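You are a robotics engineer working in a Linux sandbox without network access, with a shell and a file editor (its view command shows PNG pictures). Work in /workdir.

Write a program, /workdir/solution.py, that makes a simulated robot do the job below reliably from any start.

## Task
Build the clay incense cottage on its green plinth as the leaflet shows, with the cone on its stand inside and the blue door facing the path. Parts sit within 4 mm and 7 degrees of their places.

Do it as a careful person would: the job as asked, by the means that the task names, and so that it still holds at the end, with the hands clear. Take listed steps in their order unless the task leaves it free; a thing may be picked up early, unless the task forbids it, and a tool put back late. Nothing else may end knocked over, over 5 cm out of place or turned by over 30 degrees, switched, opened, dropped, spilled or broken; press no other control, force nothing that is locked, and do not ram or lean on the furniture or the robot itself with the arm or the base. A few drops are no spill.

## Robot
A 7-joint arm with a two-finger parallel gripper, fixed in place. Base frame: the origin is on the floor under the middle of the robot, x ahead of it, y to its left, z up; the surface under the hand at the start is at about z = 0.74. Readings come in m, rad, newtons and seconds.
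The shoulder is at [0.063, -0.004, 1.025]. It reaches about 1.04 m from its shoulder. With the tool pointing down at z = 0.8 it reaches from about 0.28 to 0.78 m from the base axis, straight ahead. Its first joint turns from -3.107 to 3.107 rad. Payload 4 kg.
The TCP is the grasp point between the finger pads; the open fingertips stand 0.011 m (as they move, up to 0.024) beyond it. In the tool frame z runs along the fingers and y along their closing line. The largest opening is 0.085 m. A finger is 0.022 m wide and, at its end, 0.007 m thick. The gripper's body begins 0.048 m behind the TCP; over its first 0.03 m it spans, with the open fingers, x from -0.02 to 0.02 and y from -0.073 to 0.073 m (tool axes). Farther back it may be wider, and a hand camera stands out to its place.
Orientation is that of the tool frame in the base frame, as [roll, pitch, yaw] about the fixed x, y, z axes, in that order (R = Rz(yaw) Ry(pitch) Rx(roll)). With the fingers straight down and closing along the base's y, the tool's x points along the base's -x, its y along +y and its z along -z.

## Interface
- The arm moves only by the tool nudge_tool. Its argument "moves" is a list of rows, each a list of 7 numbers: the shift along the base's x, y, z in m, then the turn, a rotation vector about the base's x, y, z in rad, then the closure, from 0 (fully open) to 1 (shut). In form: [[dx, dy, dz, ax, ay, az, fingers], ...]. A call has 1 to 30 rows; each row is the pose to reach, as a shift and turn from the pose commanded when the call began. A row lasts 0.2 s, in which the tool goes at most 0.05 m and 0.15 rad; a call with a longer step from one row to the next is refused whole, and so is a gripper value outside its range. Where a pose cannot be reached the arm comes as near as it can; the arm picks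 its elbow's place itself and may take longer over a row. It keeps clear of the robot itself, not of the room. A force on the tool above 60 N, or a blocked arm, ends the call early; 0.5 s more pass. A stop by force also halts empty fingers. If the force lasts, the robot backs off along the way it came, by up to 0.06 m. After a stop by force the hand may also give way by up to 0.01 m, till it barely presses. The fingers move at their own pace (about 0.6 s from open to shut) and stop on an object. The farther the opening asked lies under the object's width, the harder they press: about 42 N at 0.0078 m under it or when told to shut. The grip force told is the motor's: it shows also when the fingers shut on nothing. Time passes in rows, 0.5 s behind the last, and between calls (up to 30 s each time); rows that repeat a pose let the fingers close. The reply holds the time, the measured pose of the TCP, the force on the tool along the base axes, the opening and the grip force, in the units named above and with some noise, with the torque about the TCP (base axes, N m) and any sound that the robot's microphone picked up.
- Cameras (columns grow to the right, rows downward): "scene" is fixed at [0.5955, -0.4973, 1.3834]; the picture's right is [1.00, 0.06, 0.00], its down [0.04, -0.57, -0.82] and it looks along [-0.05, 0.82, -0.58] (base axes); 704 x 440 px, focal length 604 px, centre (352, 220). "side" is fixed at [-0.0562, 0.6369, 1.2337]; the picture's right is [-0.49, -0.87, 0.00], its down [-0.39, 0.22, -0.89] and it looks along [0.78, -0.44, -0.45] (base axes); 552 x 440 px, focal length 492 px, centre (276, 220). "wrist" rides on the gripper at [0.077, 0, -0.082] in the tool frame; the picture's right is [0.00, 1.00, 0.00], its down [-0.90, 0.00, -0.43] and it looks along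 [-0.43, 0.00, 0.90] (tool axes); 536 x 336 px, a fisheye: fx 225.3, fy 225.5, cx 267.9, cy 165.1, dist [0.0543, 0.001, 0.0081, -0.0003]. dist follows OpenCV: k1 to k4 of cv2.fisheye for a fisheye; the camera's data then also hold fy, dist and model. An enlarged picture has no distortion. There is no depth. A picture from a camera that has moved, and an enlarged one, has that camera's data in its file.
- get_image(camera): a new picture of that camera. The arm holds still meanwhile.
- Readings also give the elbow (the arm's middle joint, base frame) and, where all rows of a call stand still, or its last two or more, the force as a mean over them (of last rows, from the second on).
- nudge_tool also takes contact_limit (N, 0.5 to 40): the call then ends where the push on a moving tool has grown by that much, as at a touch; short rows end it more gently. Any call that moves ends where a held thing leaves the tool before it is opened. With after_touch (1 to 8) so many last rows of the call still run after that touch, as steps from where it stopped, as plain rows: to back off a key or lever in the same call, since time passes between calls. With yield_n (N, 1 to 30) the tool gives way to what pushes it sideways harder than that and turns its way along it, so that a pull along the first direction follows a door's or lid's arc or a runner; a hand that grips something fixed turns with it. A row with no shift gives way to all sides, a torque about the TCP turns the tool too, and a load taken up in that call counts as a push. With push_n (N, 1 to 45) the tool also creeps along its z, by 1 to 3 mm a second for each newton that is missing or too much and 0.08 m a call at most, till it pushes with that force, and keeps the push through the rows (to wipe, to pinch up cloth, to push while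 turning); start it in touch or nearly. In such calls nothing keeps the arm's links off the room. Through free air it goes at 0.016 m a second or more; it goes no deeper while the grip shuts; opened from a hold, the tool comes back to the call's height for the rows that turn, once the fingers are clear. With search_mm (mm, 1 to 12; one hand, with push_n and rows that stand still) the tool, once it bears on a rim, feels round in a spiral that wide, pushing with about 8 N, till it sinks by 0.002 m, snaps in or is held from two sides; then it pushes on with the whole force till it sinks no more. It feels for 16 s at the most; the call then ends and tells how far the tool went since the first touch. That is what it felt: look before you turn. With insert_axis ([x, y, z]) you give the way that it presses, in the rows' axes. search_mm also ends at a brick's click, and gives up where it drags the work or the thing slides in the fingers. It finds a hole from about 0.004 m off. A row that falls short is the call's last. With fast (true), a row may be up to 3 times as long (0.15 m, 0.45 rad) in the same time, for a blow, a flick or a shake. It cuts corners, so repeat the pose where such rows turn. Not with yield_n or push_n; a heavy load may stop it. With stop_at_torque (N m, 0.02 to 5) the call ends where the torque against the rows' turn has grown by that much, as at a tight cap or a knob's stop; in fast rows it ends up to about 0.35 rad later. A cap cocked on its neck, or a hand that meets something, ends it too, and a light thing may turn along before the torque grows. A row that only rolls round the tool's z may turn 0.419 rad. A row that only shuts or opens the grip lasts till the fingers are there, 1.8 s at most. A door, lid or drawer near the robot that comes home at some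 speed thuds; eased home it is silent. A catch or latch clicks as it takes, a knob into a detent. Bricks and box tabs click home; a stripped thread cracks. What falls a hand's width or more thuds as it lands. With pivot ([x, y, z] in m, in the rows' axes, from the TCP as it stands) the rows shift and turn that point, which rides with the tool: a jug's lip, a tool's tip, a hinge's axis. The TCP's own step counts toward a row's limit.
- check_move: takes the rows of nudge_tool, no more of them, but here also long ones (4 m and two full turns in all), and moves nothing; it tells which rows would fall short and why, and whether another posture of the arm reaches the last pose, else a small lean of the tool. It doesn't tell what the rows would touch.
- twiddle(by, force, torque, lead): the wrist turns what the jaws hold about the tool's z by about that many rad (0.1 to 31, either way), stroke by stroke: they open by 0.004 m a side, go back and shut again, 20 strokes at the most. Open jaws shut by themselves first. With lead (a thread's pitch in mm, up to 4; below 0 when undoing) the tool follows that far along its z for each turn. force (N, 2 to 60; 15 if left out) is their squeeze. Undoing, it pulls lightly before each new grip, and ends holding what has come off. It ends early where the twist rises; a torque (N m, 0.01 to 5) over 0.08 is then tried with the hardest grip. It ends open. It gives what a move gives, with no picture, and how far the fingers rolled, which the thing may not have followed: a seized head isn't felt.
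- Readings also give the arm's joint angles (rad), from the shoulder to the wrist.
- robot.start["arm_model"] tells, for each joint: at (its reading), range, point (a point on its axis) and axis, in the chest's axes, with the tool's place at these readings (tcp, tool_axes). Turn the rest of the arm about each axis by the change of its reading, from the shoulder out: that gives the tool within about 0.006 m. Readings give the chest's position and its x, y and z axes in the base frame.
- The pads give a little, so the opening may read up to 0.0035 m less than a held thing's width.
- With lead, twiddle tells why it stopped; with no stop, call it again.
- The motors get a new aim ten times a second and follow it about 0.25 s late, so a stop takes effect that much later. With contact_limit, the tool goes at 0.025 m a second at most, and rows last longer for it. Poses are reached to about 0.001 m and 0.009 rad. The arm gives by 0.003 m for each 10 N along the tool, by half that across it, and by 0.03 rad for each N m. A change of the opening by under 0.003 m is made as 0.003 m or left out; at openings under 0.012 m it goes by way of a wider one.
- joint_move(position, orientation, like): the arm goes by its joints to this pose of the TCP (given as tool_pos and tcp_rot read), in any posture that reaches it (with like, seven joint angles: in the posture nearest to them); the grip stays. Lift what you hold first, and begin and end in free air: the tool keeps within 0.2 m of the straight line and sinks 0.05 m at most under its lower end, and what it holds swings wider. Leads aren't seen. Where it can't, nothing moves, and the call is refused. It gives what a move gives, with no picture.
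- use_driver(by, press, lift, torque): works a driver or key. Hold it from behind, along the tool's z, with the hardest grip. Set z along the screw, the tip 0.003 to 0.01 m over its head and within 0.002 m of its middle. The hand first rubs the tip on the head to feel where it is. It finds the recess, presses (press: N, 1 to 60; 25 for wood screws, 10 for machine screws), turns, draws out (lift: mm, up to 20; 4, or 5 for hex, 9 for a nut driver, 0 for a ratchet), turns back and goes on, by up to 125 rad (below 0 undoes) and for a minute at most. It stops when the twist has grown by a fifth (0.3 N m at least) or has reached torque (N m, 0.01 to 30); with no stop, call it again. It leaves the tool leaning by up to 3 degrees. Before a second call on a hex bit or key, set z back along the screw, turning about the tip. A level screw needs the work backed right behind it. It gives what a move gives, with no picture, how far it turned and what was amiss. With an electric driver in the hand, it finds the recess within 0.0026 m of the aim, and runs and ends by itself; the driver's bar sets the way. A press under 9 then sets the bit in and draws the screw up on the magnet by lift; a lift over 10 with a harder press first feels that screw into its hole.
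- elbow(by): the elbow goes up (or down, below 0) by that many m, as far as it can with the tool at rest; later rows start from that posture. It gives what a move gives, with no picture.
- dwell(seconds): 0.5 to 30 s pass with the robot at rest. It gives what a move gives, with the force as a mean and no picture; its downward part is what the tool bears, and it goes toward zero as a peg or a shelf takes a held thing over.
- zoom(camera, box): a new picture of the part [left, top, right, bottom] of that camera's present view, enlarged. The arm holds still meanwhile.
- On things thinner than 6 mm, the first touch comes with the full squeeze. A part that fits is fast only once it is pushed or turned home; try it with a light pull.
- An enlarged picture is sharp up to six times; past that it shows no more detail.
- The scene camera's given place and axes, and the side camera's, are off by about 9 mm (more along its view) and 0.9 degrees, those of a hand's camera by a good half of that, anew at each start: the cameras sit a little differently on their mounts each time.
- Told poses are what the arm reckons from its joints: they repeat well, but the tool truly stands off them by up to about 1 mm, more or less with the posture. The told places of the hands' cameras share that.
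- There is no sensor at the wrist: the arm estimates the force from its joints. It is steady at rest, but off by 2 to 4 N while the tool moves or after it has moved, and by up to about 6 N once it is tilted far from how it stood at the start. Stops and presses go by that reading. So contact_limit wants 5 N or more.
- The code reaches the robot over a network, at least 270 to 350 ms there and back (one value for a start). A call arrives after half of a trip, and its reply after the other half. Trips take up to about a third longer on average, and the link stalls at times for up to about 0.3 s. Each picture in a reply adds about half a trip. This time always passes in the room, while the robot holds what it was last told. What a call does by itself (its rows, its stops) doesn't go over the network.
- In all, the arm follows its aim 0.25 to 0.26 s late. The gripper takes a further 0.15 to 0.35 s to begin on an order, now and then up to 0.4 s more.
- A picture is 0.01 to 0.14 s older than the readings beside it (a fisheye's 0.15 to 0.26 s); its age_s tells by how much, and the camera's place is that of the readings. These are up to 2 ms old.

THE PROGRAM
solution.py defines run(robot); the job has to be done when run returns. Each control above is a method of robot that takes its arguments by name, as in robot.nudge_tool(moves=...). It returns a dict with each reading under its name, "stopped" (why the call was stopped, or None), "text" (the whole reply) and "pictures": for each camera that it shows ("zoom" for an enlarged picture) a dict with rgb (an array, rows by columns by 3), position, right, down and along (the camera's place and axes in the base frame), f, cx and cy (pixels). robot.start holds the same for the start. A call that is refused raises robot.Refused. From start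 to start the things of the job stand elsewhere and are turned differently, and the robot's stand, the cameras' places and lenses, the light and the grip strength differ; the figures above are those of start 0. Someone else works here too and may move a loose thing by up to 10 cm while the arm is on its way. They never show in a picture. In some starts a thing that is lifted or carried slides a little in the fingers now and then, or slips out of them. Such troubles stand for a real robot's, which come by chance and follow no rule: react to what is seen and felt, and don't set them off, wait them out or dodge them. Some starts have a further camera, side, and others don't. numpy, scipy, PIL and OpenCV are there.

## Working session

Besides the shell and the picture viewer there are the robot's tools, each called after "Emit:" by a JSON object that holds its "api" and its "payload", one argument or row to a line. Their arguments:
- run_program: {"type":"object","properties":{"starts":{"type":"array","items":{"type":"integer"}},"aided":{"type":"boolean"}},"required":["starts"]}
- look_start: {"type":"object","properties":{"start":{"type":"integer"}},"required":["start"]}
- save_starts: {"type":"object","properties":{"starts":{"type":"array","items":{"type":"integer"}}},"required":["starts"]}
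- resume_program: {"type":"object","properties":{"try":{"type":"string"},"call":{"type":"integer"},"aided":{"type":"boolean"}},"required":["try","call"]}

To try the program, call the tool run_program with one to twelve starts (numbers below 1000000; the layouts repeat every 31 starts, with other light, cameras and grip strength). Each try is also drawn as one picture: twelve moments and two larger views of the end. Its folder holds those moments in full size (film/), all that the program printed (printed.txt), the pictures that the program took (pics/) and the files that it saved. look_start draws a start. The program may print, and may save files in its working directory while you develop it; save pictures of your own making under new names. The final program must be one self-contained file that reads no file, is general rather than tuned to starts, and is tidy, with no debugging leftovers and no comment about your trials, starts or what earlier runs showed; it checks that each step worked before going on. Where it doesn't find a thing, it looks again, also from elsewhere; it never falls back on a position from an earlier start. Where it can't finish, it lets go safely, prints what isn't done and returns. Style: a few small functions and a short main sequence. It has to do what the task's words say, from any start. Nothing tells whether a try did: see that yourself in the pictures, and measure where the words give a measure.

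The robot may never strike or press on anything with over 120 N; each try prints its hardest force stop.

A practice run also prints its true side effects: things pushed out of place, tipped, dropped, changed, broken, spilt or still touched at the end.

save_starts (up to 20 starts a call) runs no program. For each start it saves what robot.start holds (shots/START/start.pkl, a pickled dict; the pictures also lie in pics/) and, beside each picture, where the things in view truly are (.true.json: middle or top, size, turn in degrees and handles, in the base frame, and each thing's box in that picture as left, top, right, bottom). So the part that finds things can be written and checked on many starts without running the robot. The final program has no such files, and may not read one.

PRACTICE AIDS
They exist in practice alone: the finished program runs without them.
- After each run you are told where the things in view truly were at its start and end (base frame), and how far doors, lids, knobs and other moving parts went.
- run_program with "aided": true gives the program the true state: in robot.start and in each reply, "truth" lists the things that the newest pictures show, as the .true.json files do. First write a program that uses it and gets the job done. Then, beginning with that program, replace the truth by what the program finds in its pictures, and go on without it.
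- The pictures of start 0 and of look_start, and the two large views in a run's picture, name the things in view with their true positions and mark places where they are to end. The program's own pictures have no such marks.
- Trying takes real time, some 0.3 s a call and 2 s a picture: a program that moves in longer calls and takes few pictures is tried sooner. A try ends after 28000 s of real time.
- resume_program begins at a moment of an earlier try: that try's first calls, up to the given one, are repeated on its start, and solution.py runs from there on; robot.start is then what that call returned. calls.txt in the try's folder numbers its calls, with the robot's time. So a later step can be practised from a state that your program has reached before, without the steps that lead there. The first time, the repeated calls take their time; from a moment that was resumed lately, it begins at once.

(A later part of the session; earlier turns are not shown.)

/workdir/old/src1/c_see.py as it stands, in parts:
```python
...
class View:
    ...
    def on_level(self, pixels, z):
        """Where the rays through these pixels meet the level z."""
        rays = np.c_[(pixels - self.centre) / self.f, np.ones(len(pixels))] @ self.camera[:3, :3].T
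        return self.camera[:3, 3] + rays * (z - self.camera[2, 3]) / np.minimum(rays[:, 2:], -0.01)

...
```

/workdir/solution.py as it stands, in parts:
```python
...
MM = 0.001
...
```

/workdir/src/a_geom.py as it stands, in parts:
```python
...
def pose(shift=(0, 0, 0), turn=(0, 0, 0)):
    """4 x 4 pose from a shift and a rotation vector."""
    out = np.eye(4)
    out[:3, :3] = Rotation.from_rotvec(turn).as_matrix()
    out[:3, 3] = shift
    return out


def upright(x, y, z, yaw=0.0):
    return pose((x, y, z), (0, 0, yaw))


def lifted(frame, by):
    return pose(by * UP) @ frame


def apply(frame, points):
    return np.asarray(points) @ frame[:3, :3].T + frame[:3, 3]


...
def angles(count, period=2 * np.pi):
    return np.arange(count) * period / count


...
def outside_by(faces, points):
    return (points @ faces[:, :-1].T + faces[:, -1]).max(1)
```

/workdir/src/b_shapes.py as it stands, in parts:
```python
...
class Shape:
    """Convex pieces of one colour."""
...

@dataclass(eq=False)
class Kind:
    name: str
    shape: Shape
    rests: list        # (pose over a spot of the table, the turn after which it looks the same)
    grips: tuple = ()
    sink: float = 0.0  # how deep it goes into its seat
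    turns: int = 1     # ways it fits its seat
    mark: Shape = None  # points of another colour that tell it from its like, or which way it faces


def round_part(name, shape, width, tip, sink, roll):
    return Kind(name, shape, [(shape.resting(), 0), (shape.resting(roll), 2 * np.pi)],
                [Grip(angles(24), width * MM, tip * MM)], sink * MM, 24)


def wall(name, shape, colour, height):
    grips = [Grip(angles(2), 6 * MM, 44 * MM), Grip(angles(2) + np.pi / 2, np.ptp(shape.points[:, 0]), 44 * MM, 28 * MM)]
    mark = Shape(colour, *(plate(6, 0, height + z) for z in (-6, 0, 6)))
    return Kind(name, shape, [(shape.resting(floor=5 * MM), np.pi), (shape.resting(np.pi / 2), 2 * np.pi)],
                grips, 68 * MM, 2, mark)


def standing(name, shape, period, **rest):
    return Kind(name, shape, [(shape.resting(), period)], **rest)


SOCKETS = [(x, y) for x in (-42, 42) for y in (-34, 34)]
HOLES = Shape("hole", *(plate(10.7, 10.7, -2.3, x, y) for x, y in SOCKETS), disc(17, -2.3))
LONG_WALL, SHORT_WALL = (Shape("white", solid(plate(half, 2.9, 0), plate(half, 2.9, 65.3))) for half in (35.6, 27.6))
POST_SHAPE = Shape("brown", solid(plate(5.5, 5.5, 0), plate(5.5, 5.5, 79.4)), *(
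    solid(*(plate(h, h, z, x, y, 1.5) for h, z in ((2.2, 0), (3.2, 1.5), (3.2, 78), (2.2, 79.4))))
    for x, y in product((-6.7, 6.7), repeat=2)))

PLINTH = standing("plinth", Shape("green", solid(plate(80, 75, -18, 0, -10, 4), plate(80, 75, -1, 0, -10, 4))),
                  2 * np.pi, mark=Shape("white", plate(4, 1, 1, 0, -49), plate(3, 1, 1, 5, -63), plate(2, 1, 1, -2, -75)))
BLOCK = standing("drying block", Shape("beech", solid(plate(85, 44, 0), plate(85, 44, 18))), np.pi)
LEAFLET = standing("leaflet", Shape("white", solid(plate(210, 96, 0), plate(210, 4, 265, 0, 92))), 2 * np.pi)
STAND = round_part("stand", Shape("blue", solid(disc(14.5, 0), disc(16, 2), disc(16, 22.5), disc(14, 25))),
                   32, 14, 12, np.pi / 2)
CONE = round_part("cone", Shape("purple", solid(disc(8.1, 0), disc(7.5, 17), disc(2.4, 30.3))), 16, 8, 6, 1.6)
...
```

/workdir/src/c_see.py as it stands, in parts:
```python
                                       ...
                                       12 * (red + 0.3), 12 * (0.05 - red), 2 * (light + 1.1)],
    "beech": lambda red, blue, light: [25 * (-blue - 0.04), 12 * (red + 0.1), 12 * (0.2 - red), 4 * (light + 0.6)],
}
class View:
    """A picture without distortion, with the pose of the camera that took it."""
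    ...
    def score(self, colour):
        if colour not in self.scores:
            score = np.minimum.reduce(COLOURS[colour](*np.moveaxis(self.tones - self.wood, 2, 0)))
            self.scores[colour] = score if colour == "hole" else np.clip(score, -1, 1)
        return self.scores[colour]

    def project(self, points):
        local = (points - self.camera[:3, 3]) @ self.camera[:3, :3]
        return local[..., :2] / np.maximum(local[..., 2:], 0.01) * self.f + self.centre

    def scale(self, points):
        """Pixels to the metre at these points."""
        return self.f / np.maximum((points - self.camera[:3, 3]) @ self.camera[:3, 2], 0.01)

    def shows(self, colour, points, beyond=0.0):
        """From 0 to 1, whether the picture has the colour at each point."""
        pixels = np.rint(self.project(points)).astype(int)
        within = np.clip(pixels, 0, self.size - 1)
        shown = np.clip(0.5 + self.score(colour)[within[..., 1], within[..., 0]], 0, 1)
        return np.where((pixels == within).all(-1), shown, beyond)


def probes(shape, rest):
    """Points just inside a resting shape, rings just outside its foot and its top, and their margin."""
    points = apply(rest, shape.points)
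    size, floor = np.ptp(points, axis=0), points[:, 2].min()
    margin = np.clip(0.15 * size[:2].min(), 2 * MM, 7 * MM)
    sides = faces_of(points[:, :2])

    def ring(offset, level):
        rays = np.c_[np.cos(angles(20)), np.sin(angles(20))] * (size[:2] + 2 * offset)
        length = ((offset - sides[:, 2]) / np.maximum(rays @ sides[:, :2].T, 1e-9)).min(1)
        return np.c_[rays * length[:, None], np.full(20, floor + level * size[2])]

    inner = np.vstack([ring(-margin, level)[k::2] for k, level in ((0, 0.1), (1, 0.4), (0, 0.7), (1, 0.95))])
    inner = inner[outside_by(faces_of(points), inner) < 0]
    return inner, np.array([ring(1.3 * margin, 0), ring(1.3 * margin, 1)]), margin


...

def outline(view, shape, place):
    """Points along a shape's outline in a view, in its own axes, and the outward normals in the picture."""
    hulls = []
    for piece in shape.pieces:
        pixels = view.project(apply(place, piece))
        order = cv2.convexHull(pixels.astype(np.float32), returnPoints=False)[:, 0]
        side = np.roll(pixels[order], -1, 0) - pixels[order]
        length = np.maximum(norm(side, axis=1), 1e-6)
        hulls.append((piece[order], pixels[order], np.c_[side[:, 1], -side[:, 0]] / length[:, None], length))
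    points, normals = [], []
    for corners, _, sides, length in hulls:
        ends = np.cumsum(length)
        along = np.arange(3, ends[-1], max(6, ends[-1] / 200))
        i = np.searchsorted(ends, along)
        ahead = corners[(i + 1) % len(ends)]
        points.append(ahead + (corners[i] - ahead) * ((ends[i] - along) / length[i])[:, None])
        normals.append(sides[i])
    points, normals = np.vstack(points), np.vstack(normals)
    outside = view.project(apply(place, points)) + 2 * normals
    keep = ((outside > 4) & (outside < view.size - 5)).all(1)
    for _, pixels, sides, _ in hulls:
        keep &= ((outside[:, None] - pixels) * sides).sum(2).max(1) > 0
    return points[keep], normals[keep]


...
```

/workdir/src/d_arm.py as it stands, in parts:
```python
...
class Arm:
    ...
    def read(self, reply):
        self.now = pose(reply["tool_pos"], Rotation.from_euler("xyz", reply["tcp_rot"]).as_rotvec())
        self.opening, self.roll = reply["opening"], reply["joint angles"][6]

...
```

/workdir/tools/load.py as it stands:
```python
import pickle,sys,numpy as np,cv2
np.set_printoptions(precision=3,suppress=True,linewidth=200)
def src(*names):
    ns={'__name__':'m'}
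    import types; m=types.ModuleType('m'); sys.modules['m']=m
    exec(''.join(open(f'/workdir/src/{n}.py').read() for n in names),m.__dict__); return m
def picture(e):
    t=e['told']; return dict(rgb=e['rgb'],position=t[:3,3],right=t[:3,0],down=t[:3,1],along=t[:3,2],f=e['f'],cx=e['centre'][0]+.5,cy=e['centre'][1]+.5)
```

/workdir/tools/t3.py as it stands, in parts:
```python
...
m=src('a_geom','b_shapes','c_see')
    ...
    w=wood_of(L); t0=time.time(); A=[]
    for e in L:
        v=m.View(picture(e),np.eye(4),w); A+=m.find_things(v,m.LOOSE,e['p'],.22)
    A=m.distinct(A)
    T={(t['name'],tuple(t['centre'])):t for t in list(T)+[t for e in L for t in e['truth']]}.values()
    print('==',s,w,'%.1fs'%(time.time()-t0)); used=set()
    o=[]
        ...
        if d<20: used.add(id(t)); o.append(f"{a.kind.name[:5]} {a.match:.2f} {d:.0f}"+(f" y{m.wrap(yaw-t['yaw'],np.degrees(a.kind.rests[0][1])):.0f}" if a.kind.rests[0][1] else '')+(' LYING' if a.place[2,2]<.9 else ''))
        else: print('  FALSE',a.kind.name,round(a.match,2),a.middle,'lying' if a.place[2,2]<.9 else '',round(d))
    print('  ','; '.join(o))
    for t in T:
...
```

```bash
cd /workdir; python3 - <<'EOF'
s=open('src/c_see.py').read()
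a=s.index('def probes('); b=s.index('def outline(')
new='''@dataclass(eq=False)
class Thing:
    kind: Kind
    place: np.ndarray
    match: float = 1.0

    @property
    def middle(self):
        return apply(self.place, self.kind.shape.middle)

    @property
    def looks(self):
        """The shape that the camera is to look for."""
        return self.kind.top if self.kind.top and self.place[2, 2] > 0.7 else self.kind.shape

    def distance(self, points):
        local = apply(inverse(self.place), points)
        return min(outside_by(faces, local).min() for faces in self.kind.shape.faces)

    def is_like(self, other):
        """Whether both could be the same thing, seen twice."""
        return (self.kind.shape.colour == other.kind.shape.colour
                and min(self.distance(other.middle[None]), other.distance(self.middle[None])) < 14 * MM)


def distinct(things):
    """The best match of each group of like things."""
    kept = []
    for thing in sorted(things, key=lambda t: -t.match):
        if not any(thing.is_like(other) for other in kept):
            kept.append(thing)
    return kept


def grown(mask, by):
    return cv2.dilate(mask, np.ones((2 * by + 1, 2 * by + 1), np.uint8))


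def patches(view, colour, centre, radius):
    """Masks of the patches of a colour that lie on the table within radius of centre."""
    scale = view.scale(centre)
    mask = cv2.morphologyEx(np.uint8(view.score(colour) > 0), cv2.MORPH_OPEN, np.ones((3, 3), np.uint8))
    _, labels, stats, middles = cv2.connectedComponentsWithStats(mask)
    for i in 1 + np.flatnonzero(stats[1:, cv2.CC_STAT_AREA] > (9 * MM * scale) ** 2):
        if norm(view.on_level(middles[i], centre[2]) - centre) < radius and stats[i, 2:4].max() < 0.35 * scale:
            patch = np.uint8(labels == i)
            round_it = grown(patch, int(14 * MM * scale)) > grown(patch, int(3 * MM * scale))
            if (view.score("white")[round_it] > 0).mean() < 0.5:
                yield patch


def overlay(view, patch, thing):
    """Shifts a thing till its silhouette covers the patch best; its match tells how well, up to 1."""
    pieces = [view.project(apply(thing.place, piece)) for piece in thing.looks.pieces]
    rim = int(6 * MM * view.scale(thing.middle)) + 1
    corner = np.floor(np.vstack(pieces).min(0)) - rim
    size = (np.vstack(pieces).max(0) - corner).astype(int) + rim + 2
    figure = np.zeros(size[::-1], np.uint8)
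    for pixels in pieces:
        cv2.fillConvexPoly(figure, cv2.convexHull(np.int32((pixels - corner) * 8)), 1, shift=3)
    box = np.array(cv2.boundingRect(patch)).reshape(2, 2)
    play = np.maximum(box[1] - size + 2 * rim, 0) // 2 + rim
    first = box[0] + (box[1] - size) // 2 - play
    area = cv2.warpAffine(patch, np.c_[np.eye(2), -first], tuple((size + 2 * play).tolist()), flags=cv2.INTER_NEAREST)
    inside, near = (cv2.matchTemplate(area, m, cv2.TM_CCORR) for m in (figure, grown(figure, rim)))
    _, match, _, best = cv2.minMaxLoc(inside / (figure.sum() + near - inside))
    anchor = apply(thing.place, thing.looks.middle)
    place = pose(view.on_level(view.project(anchor) + first + best - corner, anchor[2]) - anchor) @ thing.place
    if thing.kind.mark:
        match += 0.2 * view.shows(thing.kind.mark.colour, apply(place, thing.kind.mark.points)).mean()
    return Thing(thing.kind, place, match)


def guesses(view, patch, kind, table):
    """A kind in each of the ways that it can rest where the patch is."""
    left, top, width, height = cv2.boundingRect(patch)
    for rest, period in kind.rests:
        thing = Thing(kind, lifted(rest, table))
        level = apply(thing.place, thing.looks.middle)[2]
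        x, y, _ = view.on_level(np.array([left + width / 2, top + height / 2]), level)
        for yaw in angles(int(period / 0.13) + 1, period):
            yield Thing(kind, upright(x, y, table, yaw) @ rest)


def find_things(view, kinds, centre, radius):
    """What the view shows of these kinds, resting on the table within radius of centre."""
    found = []
    for colour in {(kind.top or kind.shape).colour for kind in kinds}:
        for patch in patches(view, colour, centre, radius):
            tries = [overlay(view, patch, guess) for kind in kinds if (kind.top or kind.shape).colour == colour
                     and 0.1 < np.sqrt(patch.sum()) / (2 * kind.shape.radius * view.scale(centre)) < 1.1
                     for guess in guesses(view, patch, kind, centre[2])]
            found += [thing for thing in tries if thing.match > 0.55]
    return distinct(found)


def find_leaflet(views, centre):
    """The leaflet, by the paper on its face and none round it; None if the views don't show it."""
    face = np.array([(x, -96 + 0.7 * z, z) for x in np.linspace(-200, 200, 9) for z in (6, 40, 90)]) * MM
    round_it = np.array([(x, -106, 0) for x in np.linspace(-200, 200, 9)]
                        + [(x, -96 + 0.7 * z, z) for x in (-222, 222) for z in (6, 20, 40)]) * MM

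    def paper(points):
        shown = np.array([view.shows("paper", points, np.nan) for view in views])
        return (np.nansum(shown, 0) / (np.isfinite(shown).sum(0) + 0.1)).mean(-1)

    best = (0.0, centre, np.arctan2(centre[1], centre[0]) - np.pi / 2)
    for reach, swing, count in ((0.6, 1.1, 41), (0.03, 0.12, 13), (0.006, 0.03, 7)):
        steps = np.linspace(-reach, reach, count)
        spots = np.array(list(product(steps, steps, [0]))) + best[1]
        for yaw in best[2] + np.linspace(-swing, swing, count // 2 + 1):
            inner, outer = (paper(spots[:, None] + apply(upright(0, 0, 0, yaw), p)) for p in (face, round_it))
            best = max(best, ((inner - outer).max(), spots[(inner - outer).argmax()], yaw), key=lambda b: b[0])
    return Thing(LEAFLET, upright(*best[1], best[2]), best[0]) if best[0] > 0.3 else None


'''
s=s[:a]+new+s[b:]
s=s.replace('''    def scale(self, points):''','''    def on_level(self, pixel, z):
        """Where the ray through a pixel meets the level z."""
        ray = self.camera[:3, :3] @ np.r_[(pixel - self.centre) / self.f, 1]
        return self.camera[:3, 3] + ray * (z - self.camera[2, 3]) / min(ray[2], -0.01)

    def scale(self, points):''')
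s=s.replace('''    "beech":''','''    "bright": lambda red, blue, light: [12 * (blue - 0.5 * abs(red + 0.1) + 0.25 * light - 0.16), 12 * (0.4 - blue)],
    "paper": lambda red, blue, light: [20 * (blue - 0.04), 20 * (0.17 - blue), 20 * (-red - 0.03), 5 * (light + 0.15)],
    "beech":''')
open('src/c_see.py','w').write(s)
s=open('src/b_shapes.py').read()
s=s.replace('''which way it faces
''','''which way it faces
    top: Shape = None  # what shows best of it while it stands
''')
s=s.replace("grips, 68 * MM, 2, mark)","grips, 68 * MM, 2, mark, Shape(\"bright\", shape.points[shape.points[:, 2] > 0]))")
open('src/b_shapes.py','w').write(s)
s=open('tools/t3.py').read()
s=s.replace("""    for e in L:
        v=m.View(picture(e),np.eye(4),w); A+=m.find_things(v,m.LOOSE,e['p'],.22)
    A=m.distinct(A)""","""    V=[m.View(picture(e),np.eye(4),w) for e in L]; lf=m.find_leaflet(V,np.array([.65,.25,.74])); t1=time.time()
    for e,v in zip(L,V):
        A+=[t for t in m.find_things(v,m.LOOSE,e['p'],.22) if lf.distance(np.linspace(t.middle,v.camera[:3,3],40))>0]
    A=m.distinct(A+[lf])""").replace("'%.1fs'%(time.time()-t0)","'%.1fs %.1fs'%(t1-t0,time.time()-t1)")
s=s.replace("else: print('  FALSE',a.kind.name,round(a.match,2),a.middle,'lying' if a.place[2,2]<.9 else '',round(d))","else: F.append(f\"{a.kind.name[:5]} {a.match:.2f} {a.middle[:2]} {'L' if a.place[2,2]<.9 else ''} {d:.0f}\")").replace("    o=[]","    o=[];F=[]").replace("    print('  ','; '.join(o))","    print('  ','; '.join(o)); print('   FALSE',len(F),'; '.join(F[:6]))")
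open('tools/t3.py','w').write(s)
EOF
python3 tools/t3.py 5 7 8 9 10 11 12 13 2>&1 | cut -c1-420
```

```text
== 5 [ 0.128 -0.232  4.866] 0.8s 5.6s
   plint 1.14 4 y3; roof 0.95 2 y3; door  0.90 6 y3; post 0.89 8 y0; stand 0.88 9 LYING; squar 0.86 5 y-4; post 0.85 2 y-3; cone 0.82 6; chimn 0.77 3; post 0.76 3 y3; round 0.74 5 y3; squar 0.66 5 y3; dryin 0.66 2 y-0; post 0.65 4 y-3; leafl 0.59 6 y0
   FALSE 0 
== 7 [ 0.186 -0.271  4.91 ] 0.7s 7.1s
   plint 1.13 14 y4; squar 1.00 15 y0; roof 0.95 14 y-2; stand 0.93 11; post 0.91 8 y-2; post 0.91 11 y7; door  0.90 14 y0; post 0.86 11 y-0; squar 0.85 13 y0; chimn 0.83 11; cone 0.82 11; post 0.79 9 y0; round 0.79 15 y0; dryin 0.56 10 y4
   FALSE 2 post 0.57 [ 0.639 -0.038] L 38; leafl 0.55 [0.795 0.515]  25
== 8 [ 0.145 -0.248  4.847] 0.8s 5.1s
   plint 1.13 7 y3; roof 0.99 7 y0; squar 0.92 8 y3; stand 0.87 9; post 0.85 8 y3; post 0.85 8 y-5; chimn 0.82 6; door  0.78 7 y3; post 0.78 6 y2; squar 0.74 8 y-4; cone 0.72 8; dryin 0.62 10 y-0
   FALSE 4 squar 0.68 [0.442 0.34 ]  35; post 0.60 [0.543 0.087] L 45; post 0.56 [0.657 0.169] L 40; leafl 0.52 [0.845 0.463]  28
  MISSED grooved post [0.652, 0.3, 0.78]
  MISSED round window wall [0.443, 0.331, 0.778]
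== 9 [ 0.197 -0.27   4.895] 0.9s 4.3s
   plint 1.14 5 y1; stand 0.94 9; post 0.86 8 y-1; post 0.86 9 y9; post 0.86 8 y-2; chimn 0.85 11; round 0.85 9 y-3; squar 0.80 10 y-3; squar 0.79 9 y-3; cone 0.77 10; post 0.77 8 y6; dryin 0.58 6 y1; leafl 0.53 2 y-7
   FALSE 1 round 0.76 [0.425 0.34 ]  78
  MISSED door wall [0.417, 0.335, 0.778]
  MISSED cottage roof [0.928, 0.02, 0.779]
== 10 [ 0.159 -0.228  4.917] 0.7s 5.4s
   plint 1.10 13 y3; roof 0.93 13 y3; round 0.90 11 y1; squar 0.86 11 y1; stand 0.84 12; post 0.84 16 y-11; post 0.76 13 y4; squar 0.74 12 y1; chimn 0.73 8; post 0.72 11 y-12; post 0.65 12 y14; leafl 0.64 8 y-0; cone 0.62 13
   FALSE 1 round 0.79 [0.465 0.309]  75
  MISSED door wall [0.461, 0.319, 0.778]
  MISSED slotted drying block [0.478, 0.308, 0.749]
== 11 [ 0.181 -0.282  4.945] 0.7s 5.0s
   plint 1.14 2 y0; squar 1.02 1 y-1; round 0.95 1 y-1; stand 0.89 3; post 0.85 2 y-1; post 0.82 2 y7; post 0.81 3 y5; post 0.76 1 y0; chimn 0.76 2; cone 0.75 2; door  0.72 2 y-1; squar 0.68 3 y-1; dryin 0.65 2 y2
   FALSE 2 dryin 0.77 [0.295 0.322]  291; leafl 0.71 [0.887 0.055]  999
  MISSED cottage roof [0.543, -0.286, 0.779]
== 12 [ 0.162 -0.263  4.892] 0.7s 5.8s
   plint 1.11 8 y3; roof 0.94 7 y-0; squar 0.93 5 y4; stand 0.88 6 LYING; post 0.82 8 y9; post 0.81 7 y-6; door  0.81 7 y4; chimn 0.81 5; round 0.80 10 y-3; cone 0.76 7; post 0.76 6 y-21; leafl 0.72 13 y0; squar 0.70 8 y-3; post 0.67 9 y5; dryin 0.55 9 y0
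   FALSE 0 
== 13 [ 0.169 -0.223  4.84 ] 0.7s 4.9s
   plint 1.15 5 y-2; squar 1.03 6 y-0; round 1.02 5 y-0; roof 0.96 4 y2; stand 0.86 5 LYING; post 0.86 5 y-2; post 0.82 4 y3; post 0.81 5 y3; squar 0.81 5 y-0; chimn 0.80 3; post 0.76 4 y5; cone 0.72 7
   FALSE 3 round 0.87 [0.449 0.247]  88; round 0.81 [0.922 0.14 ]  443; post 0.58 [0.602 0.257] L 41
  MISSED door wall [0.447, 0.242, 0.778]
  MISSED slotted drying block [0.455, 0.223, 0.749]
```

```bash
cd /workdir && ls -la . src tools old/src1 runs && cat src/a_geom.py src/b_shapes.py
```

```text
.:
total 60
drwxr-xr-x 10 agent agent  4096 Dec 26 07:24 .
drwxr-xr-x 22 root  root   4096 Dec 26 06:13 ..
drwxr-xr-x  3 agent agent  4096 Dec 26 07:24 old
drwxr-xr-x  2 agent agent  4096 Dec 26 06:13 pics
drwxr-xr-x 25 agent agent  4096 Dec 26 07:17 runs
drwxr-xr-x 42 agent agent  4096 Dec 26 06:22 shots
-rw-r--r--  1 agent agent 19206 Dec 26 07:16 solution.py
drwxr-xr-x  2 agent agent  4096 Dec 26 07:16 src
drwxr-xr-x  3 agent agent  4096 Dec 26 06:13 start0
drwxr-xr-x  2 agent agent  4096 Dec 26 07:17 tmp
drwxr-xr-x  2 agent agent  4096 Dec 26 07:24 tools

old/src1:
total 52
drwxr-xr-x 2 agent agent 4096 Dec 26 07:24 .
drwxr-xr-x 3 agent agent 4096 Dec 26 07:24 ..
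-rw-r--r-- 1 agent agent 1797 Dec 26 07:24 a_geom.py
-rw-r--r-- 1 agent agent 2046 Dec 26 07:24 b_shapes.py
-rw-r--r-- 1 agent agent 5925 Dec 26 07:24 c_see.py
-rw-r--r-- 1 agent agent 5959 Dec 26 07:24 d_arm.py
-rw-r--r-- 1 agent agent 2793 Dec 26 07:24 e_eye.py
-rw-r--r-- 1 agent agent  686 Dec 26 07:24 z_cap.py
-rw-r--r-- 1 agent agent 8135 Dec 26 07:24 z_exp.py
-rw-r--r-- 1 agent agent 1675 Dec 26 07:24 z_mov.py

runs:
total 100
drwxr-xr-x 25 agent agent 4096 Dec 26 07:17 .
drwxr-xr-x 10 agent agent 4096 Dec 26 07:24 ..
drwxr-xr-x  4 agent agent 4096 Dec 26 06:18 002_start0
drwxr-xr-x  4 agent agent 4096 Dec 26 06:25 004_start0
drwxr-xr-x  4 agent agent 4096 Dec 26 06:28 005_start0
drwxr-xr-x  4 agent agent 4096 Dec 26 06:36 006_start0
drwxr-xr-x  4 agent agent 4096 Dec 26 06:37 007_start0
drwxr-xr-x  4 agent agent 4096 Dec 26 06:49 008_start0
drwxr-xr-x  4 agent agent 4096 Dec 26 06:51 009_start0
drwxr-xr-x  4 agent agent 4096 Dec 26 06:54 010_start0
drwxr-xr-x  4 agent agent 4096 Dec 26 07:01 011_start0
drwxr-xr-x  4 agent agent 4096 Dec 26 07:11 012_start1
drwxr-xr-x  4 agent agent 4096 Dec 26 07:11 012_start2
drwxr-xr-x  4 agent agent 4096 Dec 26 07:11 012_start3
drwxr-xr-x  4 agent agent 4096 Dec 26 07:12 012_start4
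drwxr-xr-x  4 agent agent 4096 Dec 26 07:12 012_start5
drwxr-xr-x  4 agent agent 4096 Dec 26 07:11 012_start6
drwxr-xr-x  4 agent agent 4096 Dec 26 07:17 013_start10
drwxr-xr-x  4 agent agent 4096 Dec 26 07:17 013_start11
drwxr-xr-x  4 agent agent 4096 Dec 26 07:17 013_start12
drwxr-xr-x  4 agent agent 4096 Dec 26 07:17 013_start13
drwxr-xr-x  4 agent agent 4096 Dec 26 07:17 013_start5
drwxr-xr-x  4 agent agent 4096 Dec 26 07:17 013_start7
drwxr-xr-x  4 agent agent 4096 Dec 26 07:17 013_start8
drwxr-xr-x  4 agent agent 4096 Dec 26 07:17 013_start9

src:
total 64
drwxr-xr-x  2 agent agent  4096 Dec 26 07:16 .
drwxr-xr-x 10 agent agent  4096 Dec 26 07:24 ..
-rw-r--r--  1 agent agent  2315 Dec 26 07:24 a_geom.py
-rw-r--r--  1 agent agent  4488 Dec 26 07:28 b_shapes.py
-rw-r--r--  1 agent agent 12806 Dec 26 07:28 c_see.py
-rw-r--r--  1 agent agent  5959 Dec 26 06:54 d_arm.py
-rw-r--r--  1 agent agent  2793 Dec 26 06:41 e_eye.py
-rw-r--r--  1 agent agent   686 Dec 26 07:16 z_cap.py
-rw-r--r--  1 agent agent  8135 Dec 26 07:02 z_exp.py
-rw-r--r--  1 agent agent  1675 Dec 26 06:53 z_mov.py

tools:
total 52
drwxr-xr-x  2 agent agent 4096 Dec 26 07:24 .
drwxr-xr-x 10 agent agent 4096 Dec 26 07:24 ..
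-rw-r--r--  1 agent agent 2083 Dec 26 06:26 base.py
-rw-r--r--  1 agent agent 2912 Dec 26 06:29 cal0.py
-rw-r--r--  1 agent agent 1610 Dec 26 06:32 col.py
-rw-r--r--  1 agent agent  724 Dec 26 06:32 col2.py
-rw-r--r--  1 agent agent  457 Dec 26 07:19 load.py
-rw-r--r--  1 agent agent  756 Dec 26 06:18 mont.py
-rw-r--r--  1 agent agent  976 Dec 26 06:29 rect.py
-rw-r--r--  1 agent agent 1063 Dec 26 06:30 rect2.py
-rw-r--r--  1 agent agent 1496 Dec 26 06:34 t1.py
-rw-r--r--  1 agent agent 2719 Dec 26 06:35 t2.py
-rw-r--r--  1 agent agent 1726 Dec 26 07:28 t3.py
"""Builds the clay incense cottage on its plinth, guided by the wrist camera."""
from dataclasses import dataclass
from functools import cached_property
from itertools import combinations, product

import cv2
import numpy as np
from scipy.ndimage import gaussian_filter1d, map_coordinates
from scipy.optimize import least_squares
from scipy.spatial import ConvexHull
from scipy.spatial.transform import Rotation

MM = 0.001
UP = np.array([0.0, 0.0, 1.0])
inverse, norm = np.linalg.inv, np.linalg.norm


class Trouble(Exception):
    """A step went wrong; the message says how."""


# ---------------------------------------------------------------- geometry

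def pose(shift=(0, 0, 0), turn=(0, 0, 0)):
    """4 x 4 pose from a shift and a rotation vector."""
    out = np.eye(4)
    out[:3, :3] = Rotation.from_rotvec(turn).as_matrix()
    out[:3, 3] = shift
    return out


def upright(x, y, z, yaw=0.0):
    return pose((x, y, z), (0, 0, yaw))


def lifted(frame, by):
    return pose(by * UP) @ frame


def apply(frame, points):
    return np.asarray(points) @ frame[:3, :3].T + frame[:3, 3]


def turn_between(start, goal):
    """The rotation vector, in base axes, that turns start into goal."""
    return Rotation.from_matrix(goal[:3, :3] @ start[:3, :3].T).as_rotvec()


def wrap(angle, period=2 * np.pi):
    return (angle + period / 2) % period - period / 2


def angles(count, period=2 * np.pi):
    return np.arange(count) * period / count


def disc(radius, z, x=0.0, y=0.0):
    """Rim points of a level disc; sizes in mm."""
    return np.array([(x + radius * np.cos(a), y + radius * np.sin(a), z) for a in angles(32)]) * MM


def plate(half_x, half_y, z, x=0.0, y=0.0, corner=0.0):
    """Rim points of a level rectangle with cut corners; sizes in mm."""
    cuts = {(corner, 0.0), (0.0, corner), (0.3 * corner, 0.3 * corner)}
    return np.array([(x + i * (half_x - u), y + j * (half_y - v), z)
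                     for i in (-1, 1) for j in (-1, 1) for u, v in sorted(cuts)]) * MM


def solid(*sections):
    return np.vstack(sections)


def faces_of(points):
    """Planes of the convex hull, as rows of outward normal and offset."""
    return np.unique(ConvexHull(points).equations.round(6), axis=0)


def outside_by(faces, points):
    return (points @ faces[:, :-1].T + faces[:, -1]).max(1)


# ---------------------------------------------------------------- the kit
# A part's origin is the middle of its foot. The plinth's is the middle of its round hole,
# level with its top, and its path runs toward -y.

class Shape:
    """Convex pieces of one colour."""

    def __init__(self, colour, *pieces):
        self.colour, self.pieces, self.points = colour, pieces, np.vstack(pieces)
        self.middle = (self.points.min(0) + self.points.max(0)) / 2
        self.radius = norm(self.points - self.middle, axis=1).max()

    @cached_property
    def faces(self):
        return [faces_of(piece) for piece in self.pieces]

    def resting(self, roll=0.0, floor=0.0):
        """Its pose, rolled about x, over a spot of the table."""
        rolled = pose(turn=(roll, 0, 0)) @ pose(-self.middle)
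        return lifted(rolled, floor - apply(rolled, self.points)[:, 2].min())


@dataclass
class Grip:
    spins: np.ndarray  # the ways round the part's axis
    width: float       # between the pads
    tip: float         # the fingertips stay this far above the foot
    drop: float = 0.0  # the part is let go this far above its seat


@dataclass(eq=False)
class Kind:
    name: str
    shape: Shape
    rests: list        # (pose over a spot of the table, the turn after which it looks the same)
    grips: tuple = ()
    sink: float = 0.0  # how deep it goes into its seat
    turns: int = 1     # ways it fits its seat
    mark: Shape = None  # points of another colour that tell it from its like, or which way it faces
    top: Shape = None  # what shows best of it while it stands


def round_part(name, shape, width, tip, sink, roll):
    return Kind(name, shape, [(shape.resting(), 0), (shape.resting(roll), 2 * np.pi)],
                [Grip(angles(24), width * MM, tip * MM)], sink * MM, 24)


def wall(name, shape, colour, height):
    grips = [Grip(angles(2), 6 * MM, 44 * MM), Grip(angles(2) + np.pi / 2, np.ptp(shape.points[:, 0]), 44 * MM, 28 * MM)]
    mark = Shape(colour, *(plate(6, 0, height + z) for z in (-6, 0, 6)))
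    return Kind(name, shape, [(shape.resting(floor=5 * MM), np.pi), (shape.resting(np.pi / 2), 2 * np.pi)],
                grips, 68 * MM, 2, mark, Shape("bright", shape.points[shape.points[:, 2] > 0]))


def standing(name, shape, period, **rest):
    return Kind(name, shape, [(shape.resting(), period)], **rest)


SOCKETS = [(x, y) for x in (-42, 42) for y in (-34, 34)]
HOLES = Shape("hole", *(plate(10.7, 10.7, -2.3, x, y) for x, y in SOCKETS), disc(17, -2.3))
LONG_WALL, SHORT_WALL = (Shape("white", solid(plate(half, 2.9, 0), plate(half, 2.9, 65.3))) for half in (35.6, 27.6))
POST_SHAPE = Shape("brown", solid(plate(5.5, 5.5, 0), plate(5.5, 5.5, 79.4)), *(
    solid(*(plate(h, h, z, x, y, 1.5) for h, z in ((2.2, 0), (3.2, 1.5), (3.2, 78), (2.2, 79.4))))
    for x, y in product((-6.7, 6.7), repeat=2)))

PLINTH = standing("plinth", Shape("green", solid(plate(80, 75, -18, 0, -10, 4), plate(80, 75, -1, 0, -10, 4))),
                  2 * np.pi, mark=Shape("white", plate(4, 1, 1, 0, -49), plate(3, 1, 1, 5, -63), plate(2, 1, 1, -2, -75)))
BLOCK = standing("drying block", Shape("beech", solid(plate(85, 44, 0), plate(85, 44, 18))), np.pi)
LEAFLET = standing("leaflet", Shape("white", solid(plate(210, 96, 0), plate(210, 4, 265, 0, 92))), 2 * np.pi)
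STAND = round_part("stand", Shape("blue", solid(disc(14.5, 0), disc(16, 2), disc(16, 22.5), disc(14, 25))),
                   32, 14, 12, np.pi / 2)
CONE = round_part("cone", Shape("purple", solid(disc(8.1, 0), disc(7.5, 17), disc(2.4, 30.3))), 16, 8, 6, 1.6)
CHIMNEY = round_part("chimney", Shape("orange", solid(disc(8.1, 0), disc(8.1, 24)),
                                      solid(disc(10.4, 24), disc(10.4, 28.5), disc(9.6, 29.3))), 21, 12, 8, 1.48)
POST = Kind("post", POST_SHAPE, [(POST_SHAPE.resting(), np.pi / 2), (POST_SHAPE.resting(np.pi / 2), np.pi)],
            [Grip(angles(4), 20 * MM, 52 * MM)], 12 * MM, 4)
ROUND_WALL = wall("round window wall", LONG_WALL, "red", 38)
SQUARE_WALL = wall("square window wall", SHORT_WALL, "yellow", 38)
DOOR_WALL = wall("door wall", LONG_WALL, "blue", 28)
ROOF = standing("roof", Shape("red", solid(plate(60.5, 52.4, 0), plate(60.5, 52.4, 14), plate(13.5, 13.5, 55)),
                              solid(plate(14, 14, 50), plate(14, 14, 77.5))),
                np.pi, grips=[Grip(angles(4), 28 * MM, 58 * MM)], sink=8 * MM, turns=2)
LOOSE = [PLINTH, BLOCK, STAND, CONE, POST, ROUND_WALL, SQUARE_WALL, DOOR_WALL, ROOF, CHIMNEY]
```

```bash
cd /workdir && cat src/c_see.py
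```

```text
# ---------------------------------------------------------------- seeing
# Colours are told by log(R/G), log(B/G) and log brightness, each less that of the table's wood.
# A score is above 0 where a pixel has the colour.

COLOURS = {
    "hole": lambda red, blue, light: [-3 * light],
    "green": lambda red, blue, light: [4 * (-red - 0.22), 4 * (0.2 - blue)],
    "blue": lambda red, blue, light: [5 * (-red - 0.22), 5 * (blue - 0.33)],
    "purple": lambda red, blue, light: [4 * (red - 0.1), 4 * (blue - 0.3)],
    "brown": lambda red, blue, light: [9 * (red - 0.13 + 0.1 * np.minimum(-0.25 - light, 0)),
                                       9 * (0.5 - red), 9 * (0.1 - blue), 9 * (blue + 0.35)],
    "orange": lambda red, blue, light: [5 * (red - 0.3), 5 * (-blue - 0.3 * red - 0.08)],
    "yellow": lambda red, blue, light: [5 * (0.4 - red), 5 * red, 5 * (-blue - 0.3)],
    "red": lambda red, blue, light: [5 * (red - 0.4), 5 * (blue + 0.4 * red - 0.03), 5 * (0.3 - blue)],
    "white": lambda red, blue, light: [12 * (0.7 * blue - 0.3 * red - 0.055), 12 * (0.4 - blue),
                                       12 * (red + 0.3), 12 * (0.05 - red), 2 * (light + 1.1)],
    "bright": lambda red, blue, light: [12 * (blue - 0.5 * abs(red + 0.1) + 0.25 * light - 0.16), 12 * (0.4 - blue)],
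    "paper": lambda red, blue, light: [20 * (blue - 0.04), 20 * (0.17 - blue), 20 * (-red - 0.03), 5 * (light + 0.15)],
    "beech": lambda red, blue, light: [25 * (-blue - 0.04), 12 * (red + 0.1), 12 * (0.2 - red), 4 * (light + 0.6)],
}


class View:
    """A picture without distortion, with the pose of the camera that took it."""

    def __init__(self, picture, mount, wood):
        axes = np.c_[picture["right"], picture["down"], picture["along"]]
        self.told = pose(picture["position"], Rotation.from_matrix(axes).as_rotvec())
        self.camera = self.told @ mount
        self.f, self.centre = picture["f"], np.array([picture["cx"], picture["cy"]]) - 0.5
        self.size = np.array(picture["rgb"].shape[1::-1])
        log = np.log(cv2.GaussianBlur(picture["rgb"].astype(np.float32), (0, 0), 1.0) + 8)
        self.tones = np.dstack([log[..., 0] - log[..., 1], log[..., 2] - log[..., 1], log.mean(2)])
        self.wood, self.scores = wood, {}

    def score(self, colour):
        if colour not in self.scores:
            score = np.minimum.reduce(COLOURS[colour](*np.moveaxis(self.tones - self.wood, 2, 0)))
            self.scores[colour] = score if colour == "hole" else np.clip(score, -1, 1)
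        return self.scores[colour]

    def project(self, points):
        local = (points - self.camera[:3, 3]) @ self.camera[:3, :3]
        return local[..., :2] / np.maximum(local[..., 2:], 0.01) * self.f + self.centre

    def on_level(self, pixel, z):
        """Where the ray through a pixel meets the level z."""
        ray = self.camera[:3, :3] @ np.r_[(pixel - self.centre) / self.f, 1]
        return self.camera[:3, 3] + ray * (z - self.camera[2, 3]) / min(ray[2], -0.01)

    def scale(self, points):
        """Pixels to the metre at these points."""
        return self.f / np.maximum((points - self.camera[:3, 3]) @ self.camera[:3, 2], 0.01)

    def shows(self, colour, points, beyond=0.0):
        """From 0 to 1, whether the picture has the colour at each point."""
        pixels = np.rint(self.project(points)).astype(int)
        within = np.clip(pixels, 0, self.size - 1)
        shown = np.clip(0.5 + self.score(colour)[within[..., 1], within[..., 0]], 0, 1)
        return np.where((pixels == within).all(-1), shown, beyond)


@dataclass(eq=False)
class Thing:
    kind: Kind
    place: np.ndarray
    match: float = 1.0

    @property
    def middle(self):
        return apply(self.place, self.kind.shape.middle)

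    @property
    def looks(self):
        """The shape that the camera is to look for."""
        return self.kind.top if self.kind.top and self.place[2, 2] > 0.7 else self.kind.shape

    def distance(self, points):
        local = apply(inverse(self.place), points)
        return min(outside_by(faces, local).min() for faces in self.kind.shape.faces)

    def is_like(self, other):
        """Whether both could be the same thing, seen twice."""
        return (self.kind.shape.colour == other.kind.shape.colour
                and min(self.distance(other.middle[None]), other.distance(self.middle[None])) < 14 * MM)


def distinct(things):
    """The best match of each group of like things."""
    kept = []
    for thing in sorted(things, key=lambda t: -t.match):
        if not any(thing.is_like(other) for other in kept):
            kept.append(thing)
    return kept


def grown(mask, by):
    return cv2.dilate(mask, np.ones((2 * by + 1, 2 * by + 1), np.uint8))


def patches(view, colour, centre, radius):
    """Masks of the patches of a colour that lie on the table within radius of centre."""
    scale = view.scale(centre)
    mask = cv2.morphologyEx(np.uint8(view.score(colour) > 0), cv2.MORPH_OPEN, np.ones((3, 3), np.uint8))
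    _, labels, stats, middles = cv2.connectedComponentsWithStats(mask)
    for i in 1 + np.flatnonzero(stats[1:, cv2.CC_STAT_AREA] > (9 * MM * scale) ** 2):
        if norm(view.on_level(middles[i], centre[2]) - centre) < radius and stats[i, 2:4].max() < 0.35 * scale:
            patch = np.uint8(labels == i)
            round_it = grown(patch, int(14 * MM * scale)) > grown(patch, int(3 * MM * scale))
            if (view.score("white")[round_it] > 0).mean() < 0.5:
                yield patch


def overlay(view, patch, thing):
    """Shifts a thing till its silhouette covers the patch best; its match tells how well, up to 1."""
    pieces = [view.project(apply(thing.place, piece)) for piece in thing.looks.pieces]
    rim = int(6 * MM * view.scale(thing.middle)) + 1
    corner = np.floor(np.vstack(pieces).min(0)) - rim
    size = (np.vstack(pieces).max(0) - corner).astype(int) + rim + 2
    figure = np.zeros(size[::-1], np.uint8)
    for pixels in pieces:
        cv2.fillConvexPoly(figure, cv2.convexHull(np.int32((pixels - corner) * 8)), 1, shift=3)
    box = np.array(cv2.boundingRect(patch)).reshape(2, 2)
    play = np.maximum(box[1] - size + 2 * rim, 0) // 2 + rim
    first = box[0] + (box[1] - size) // 2 - play
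    area = cv2.warpAffine(patch, np.c_[np.eye(2), -first], tuple((size + 2 * play).tolist()), flags=cv2.INTER_NEAREST)
    inside, near = (cv2.matchTemplate(area, m, cv2.TM_CCORR) for m in (figure, grown(figure, rim)))
    _, match, _, best = cv2.minMaxLoc(inside / (figure.sum() + near - inside))
    anchor = apply(thing.place, thing.looks.middle)
    place = pose(view.on_level(view.project(anchor) + first + best - corner, anchor[2]) - anchor) @ thing.place
    if thing.kind.mark:
        match += 0.2 * view.shows(thing.kind.mark.colour, apply(place, thing.kind.mark.points)).mean()
    return Thing(thing.kind, place, match)


def guesses(view, patch, kind, table):
    """A kind in each of the ways that it can rest where the patch is."""
    left, top, width, height = cv2.boundingRect(patch)
    for rest, period in kind.rests:
        thing = Thing(kind, lifted(rest, table))
        level = apply(thing.place, thing.looks.middle)[2]
        x, y, _ = view.on_level(np.array([left + width / 2, top + height / 2]), level)
        for yaw in angles(int(period / 0.13) + 1, period):
            yield Thing(kind, upright(x, y, table, yaw) @ rest)


def find_things(view, kinds, centre, radius):
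    """What the view shows of these kinds, resting on the table within radius of centre."""
    found = []
    for colour in {(kind.top or kind.shape).colour for kind in kinds}:
        for patch in patches(view, colour, centre, radius):
            tries = [overlay(view, patch, guess) for kind in kinds if (kind.top or kind.shape).colour == colour
                     and 0.1 < np.sqrt(patch.sum()) / (2 * kind.shape.radius * view.scale(centre)) < 1.1
                     for guess in guesses(view, patch, kind, centre[2])]
            found += [thing for thing in tries if thing.match > 0.55]
    return distinct(found)


def find_leaflet(views, centre):
    """The leaflet, by the paper on its face and none round it; None if the views don't show it."""
    face = np.array([(x, -96 + 0.7 * z, z) for x in np.linspace(-200, 200, 9) for z in (6, 40, 90)]) * MM
    round_it = np.array([(x, -106, 0) for x in np.linspace(-200, 200, 9)]
                        + [(x, -96 + 0.7 * z, z) for x in (-222, 222) for z in (6, 20, 40)]) * MM

    def paper(points):
        shown = np.array([view.shows("paper", points, np.nan) for view in views])
        return (np.nansum(shown, 0) / (np.isfinite(shown).sum(0) + 0.1)).mean(-1)

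    best = (0.0, centre, np.arctan2(centre[1], centre[0]) - np.pi / 2)
    for reach, swing, count in ((0.6, 1.1, 41), (0.03, 0.12, 13), (0.006, 0.03, 7)):
        steps = np.linspace(-reach, reach, count)
        spots = np.array(list(product(steps, steps, [0]))) + best[1]
        for yaw in best[2] + np.linspace(-swing, swing, count // 2 + 1):
            inner, outer = (paper(spots[:, None] + apply(upright(0, 0, 0, yaw), p)) for p in (face, round_it))
            best = max(best, ((inner - outer).max(), spots[(inner - outer).argmax()], yaw), key=lambda b: b[0])
    return Thing(LEAFLET, upright(*best[1], best[2]), best[0]) if best[0] > 0.3 else None


def outline(view, shape, place):
    """Points along a shape's outline in a view, in its own axes, and the outward normals in the picture."""
    hulls = []
    for piece in shape.pieces:
        pixels = view.project(apply(place, piece))
        order = cv2.convexHull(pixels.astype(np.float32), returnPoints=False)[:, 0]
        side = np.roll(pixels[order], -1, 0) - pixels[order]
        length = np.maximum(norm(side, axis=1), 1e-6)
        hulls.append((piece[order], pixels[order], np.c_[side[:, 1], -side[:, 0]] / length[:, None], length))
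    points, normals = [], []
    for corners, _, sides, length in hulls:
        ends = np.cumsum(length)
        along = np.arange(3, ends[-1], max(6, ends[-1] / 200))
        i = np.searchsorted(ends, along)
        ahead = corners[(i + 1) % len(ends)]
        points.append(ahead + (corners[i] - ahead) * ((ends[i] - along) / length[i])[:, None])
        normals.append(sides[i])
    points, normals = np.vstack(points), np.vstack(normals)
    outside = view.project(apply(place, points)) + 2 * normals
    keep = ((outside > 4) & (outside < view.size - 5)).all(1)
    for _, pixels, sides, _ in hulls:
        keep &= ((outside[:, None] - pixels) * sides).sum(2).max(1) > 0
    return points[keep], normals[keep]


def find_edges(view, shape, place, reach):
    """The picture's edges within reach of a shape's outline, and the share of it that has one."""
    points, normals = outline(view, shape, place)
    span = min(reach * view.scale(apply(place, shape.middle)), 100)
    steps = np.arange(-span - 3, span + 3, 0.5)
    lines = view.project(apply(place, points))[:, None] + normals[:, None] * steps[:, None]
    profile = map_coordinates(view.score(shape.colour), (lines[..., 1], lines[..., 0]), order=1, mode="nearest")
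    drop = -10 * gaussian_filter1d(profile, 2, axis=1, order=1, mode="nearest")
    best = (drop * (1 - 0.3 * (steps / steps[0]) ** 2)).argmax(1)
    rows = np.arange(len(best))
    good = (drop[rows, best] > 0.4) & (abs(steps[best]) <= span + 0.5)
    return points[good], lines[rows, best][good], normals[good], good.sum() / (len(good) + 1)


def misfit(view, place, edges):
    """How far, in m, the edges lie from the outline."""
    world = apply(place, edges[0])
    return ((view.project(world) - edges[1]) * edges[2]).sum(1) / view.scale(world)


def slack(x=0, y=0, z=0, roll=0, pitch=0, yaw=0):
    """How far a pose may be off, in mm and degrees."""
    return np.r_[np.array([x, y, z]) * MM, np.radians([roll, pitch, yaw])]


FLAT = slack(20, 20, yaw=20)


def fit(views, shape, place, freedom=FLAT, reaches=(5, 3, 1.5, 0.8), axes=None):
    """Moves a shape onto its edges, free along the given axes or the base's. Gives its pose and the share met."""
    frame = np.eye(4) if axes is None else axes.copy()
    frame[:3, 3] = apply(place, shape.middle)
    local = inverse(frame) @ place

    def moved(x):
        return frame @ pose(x[:3] * freedom[:3], x[3:] * freedom[3:]) @ local

    def errors(x, found, reach):
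        trial = moved(x)
        return np.concatenate([misfit(v, trial, e) / (0.2 * reach * MM) for v, e in zip(views, found)] + [0.5 * x])

    step = np.zeros(6)
    for reach in reaches:
        found = [find_edges(view, shape, moved(step), reach * MM) for view in views]
        step = least_squares(errors, step, args=(found, reach), loss="cauchy", max_nfev=15).x
    return moved(step), min(find_edges(view, shape, moved(step), 0.6 * MM)[3] for view in views)
```

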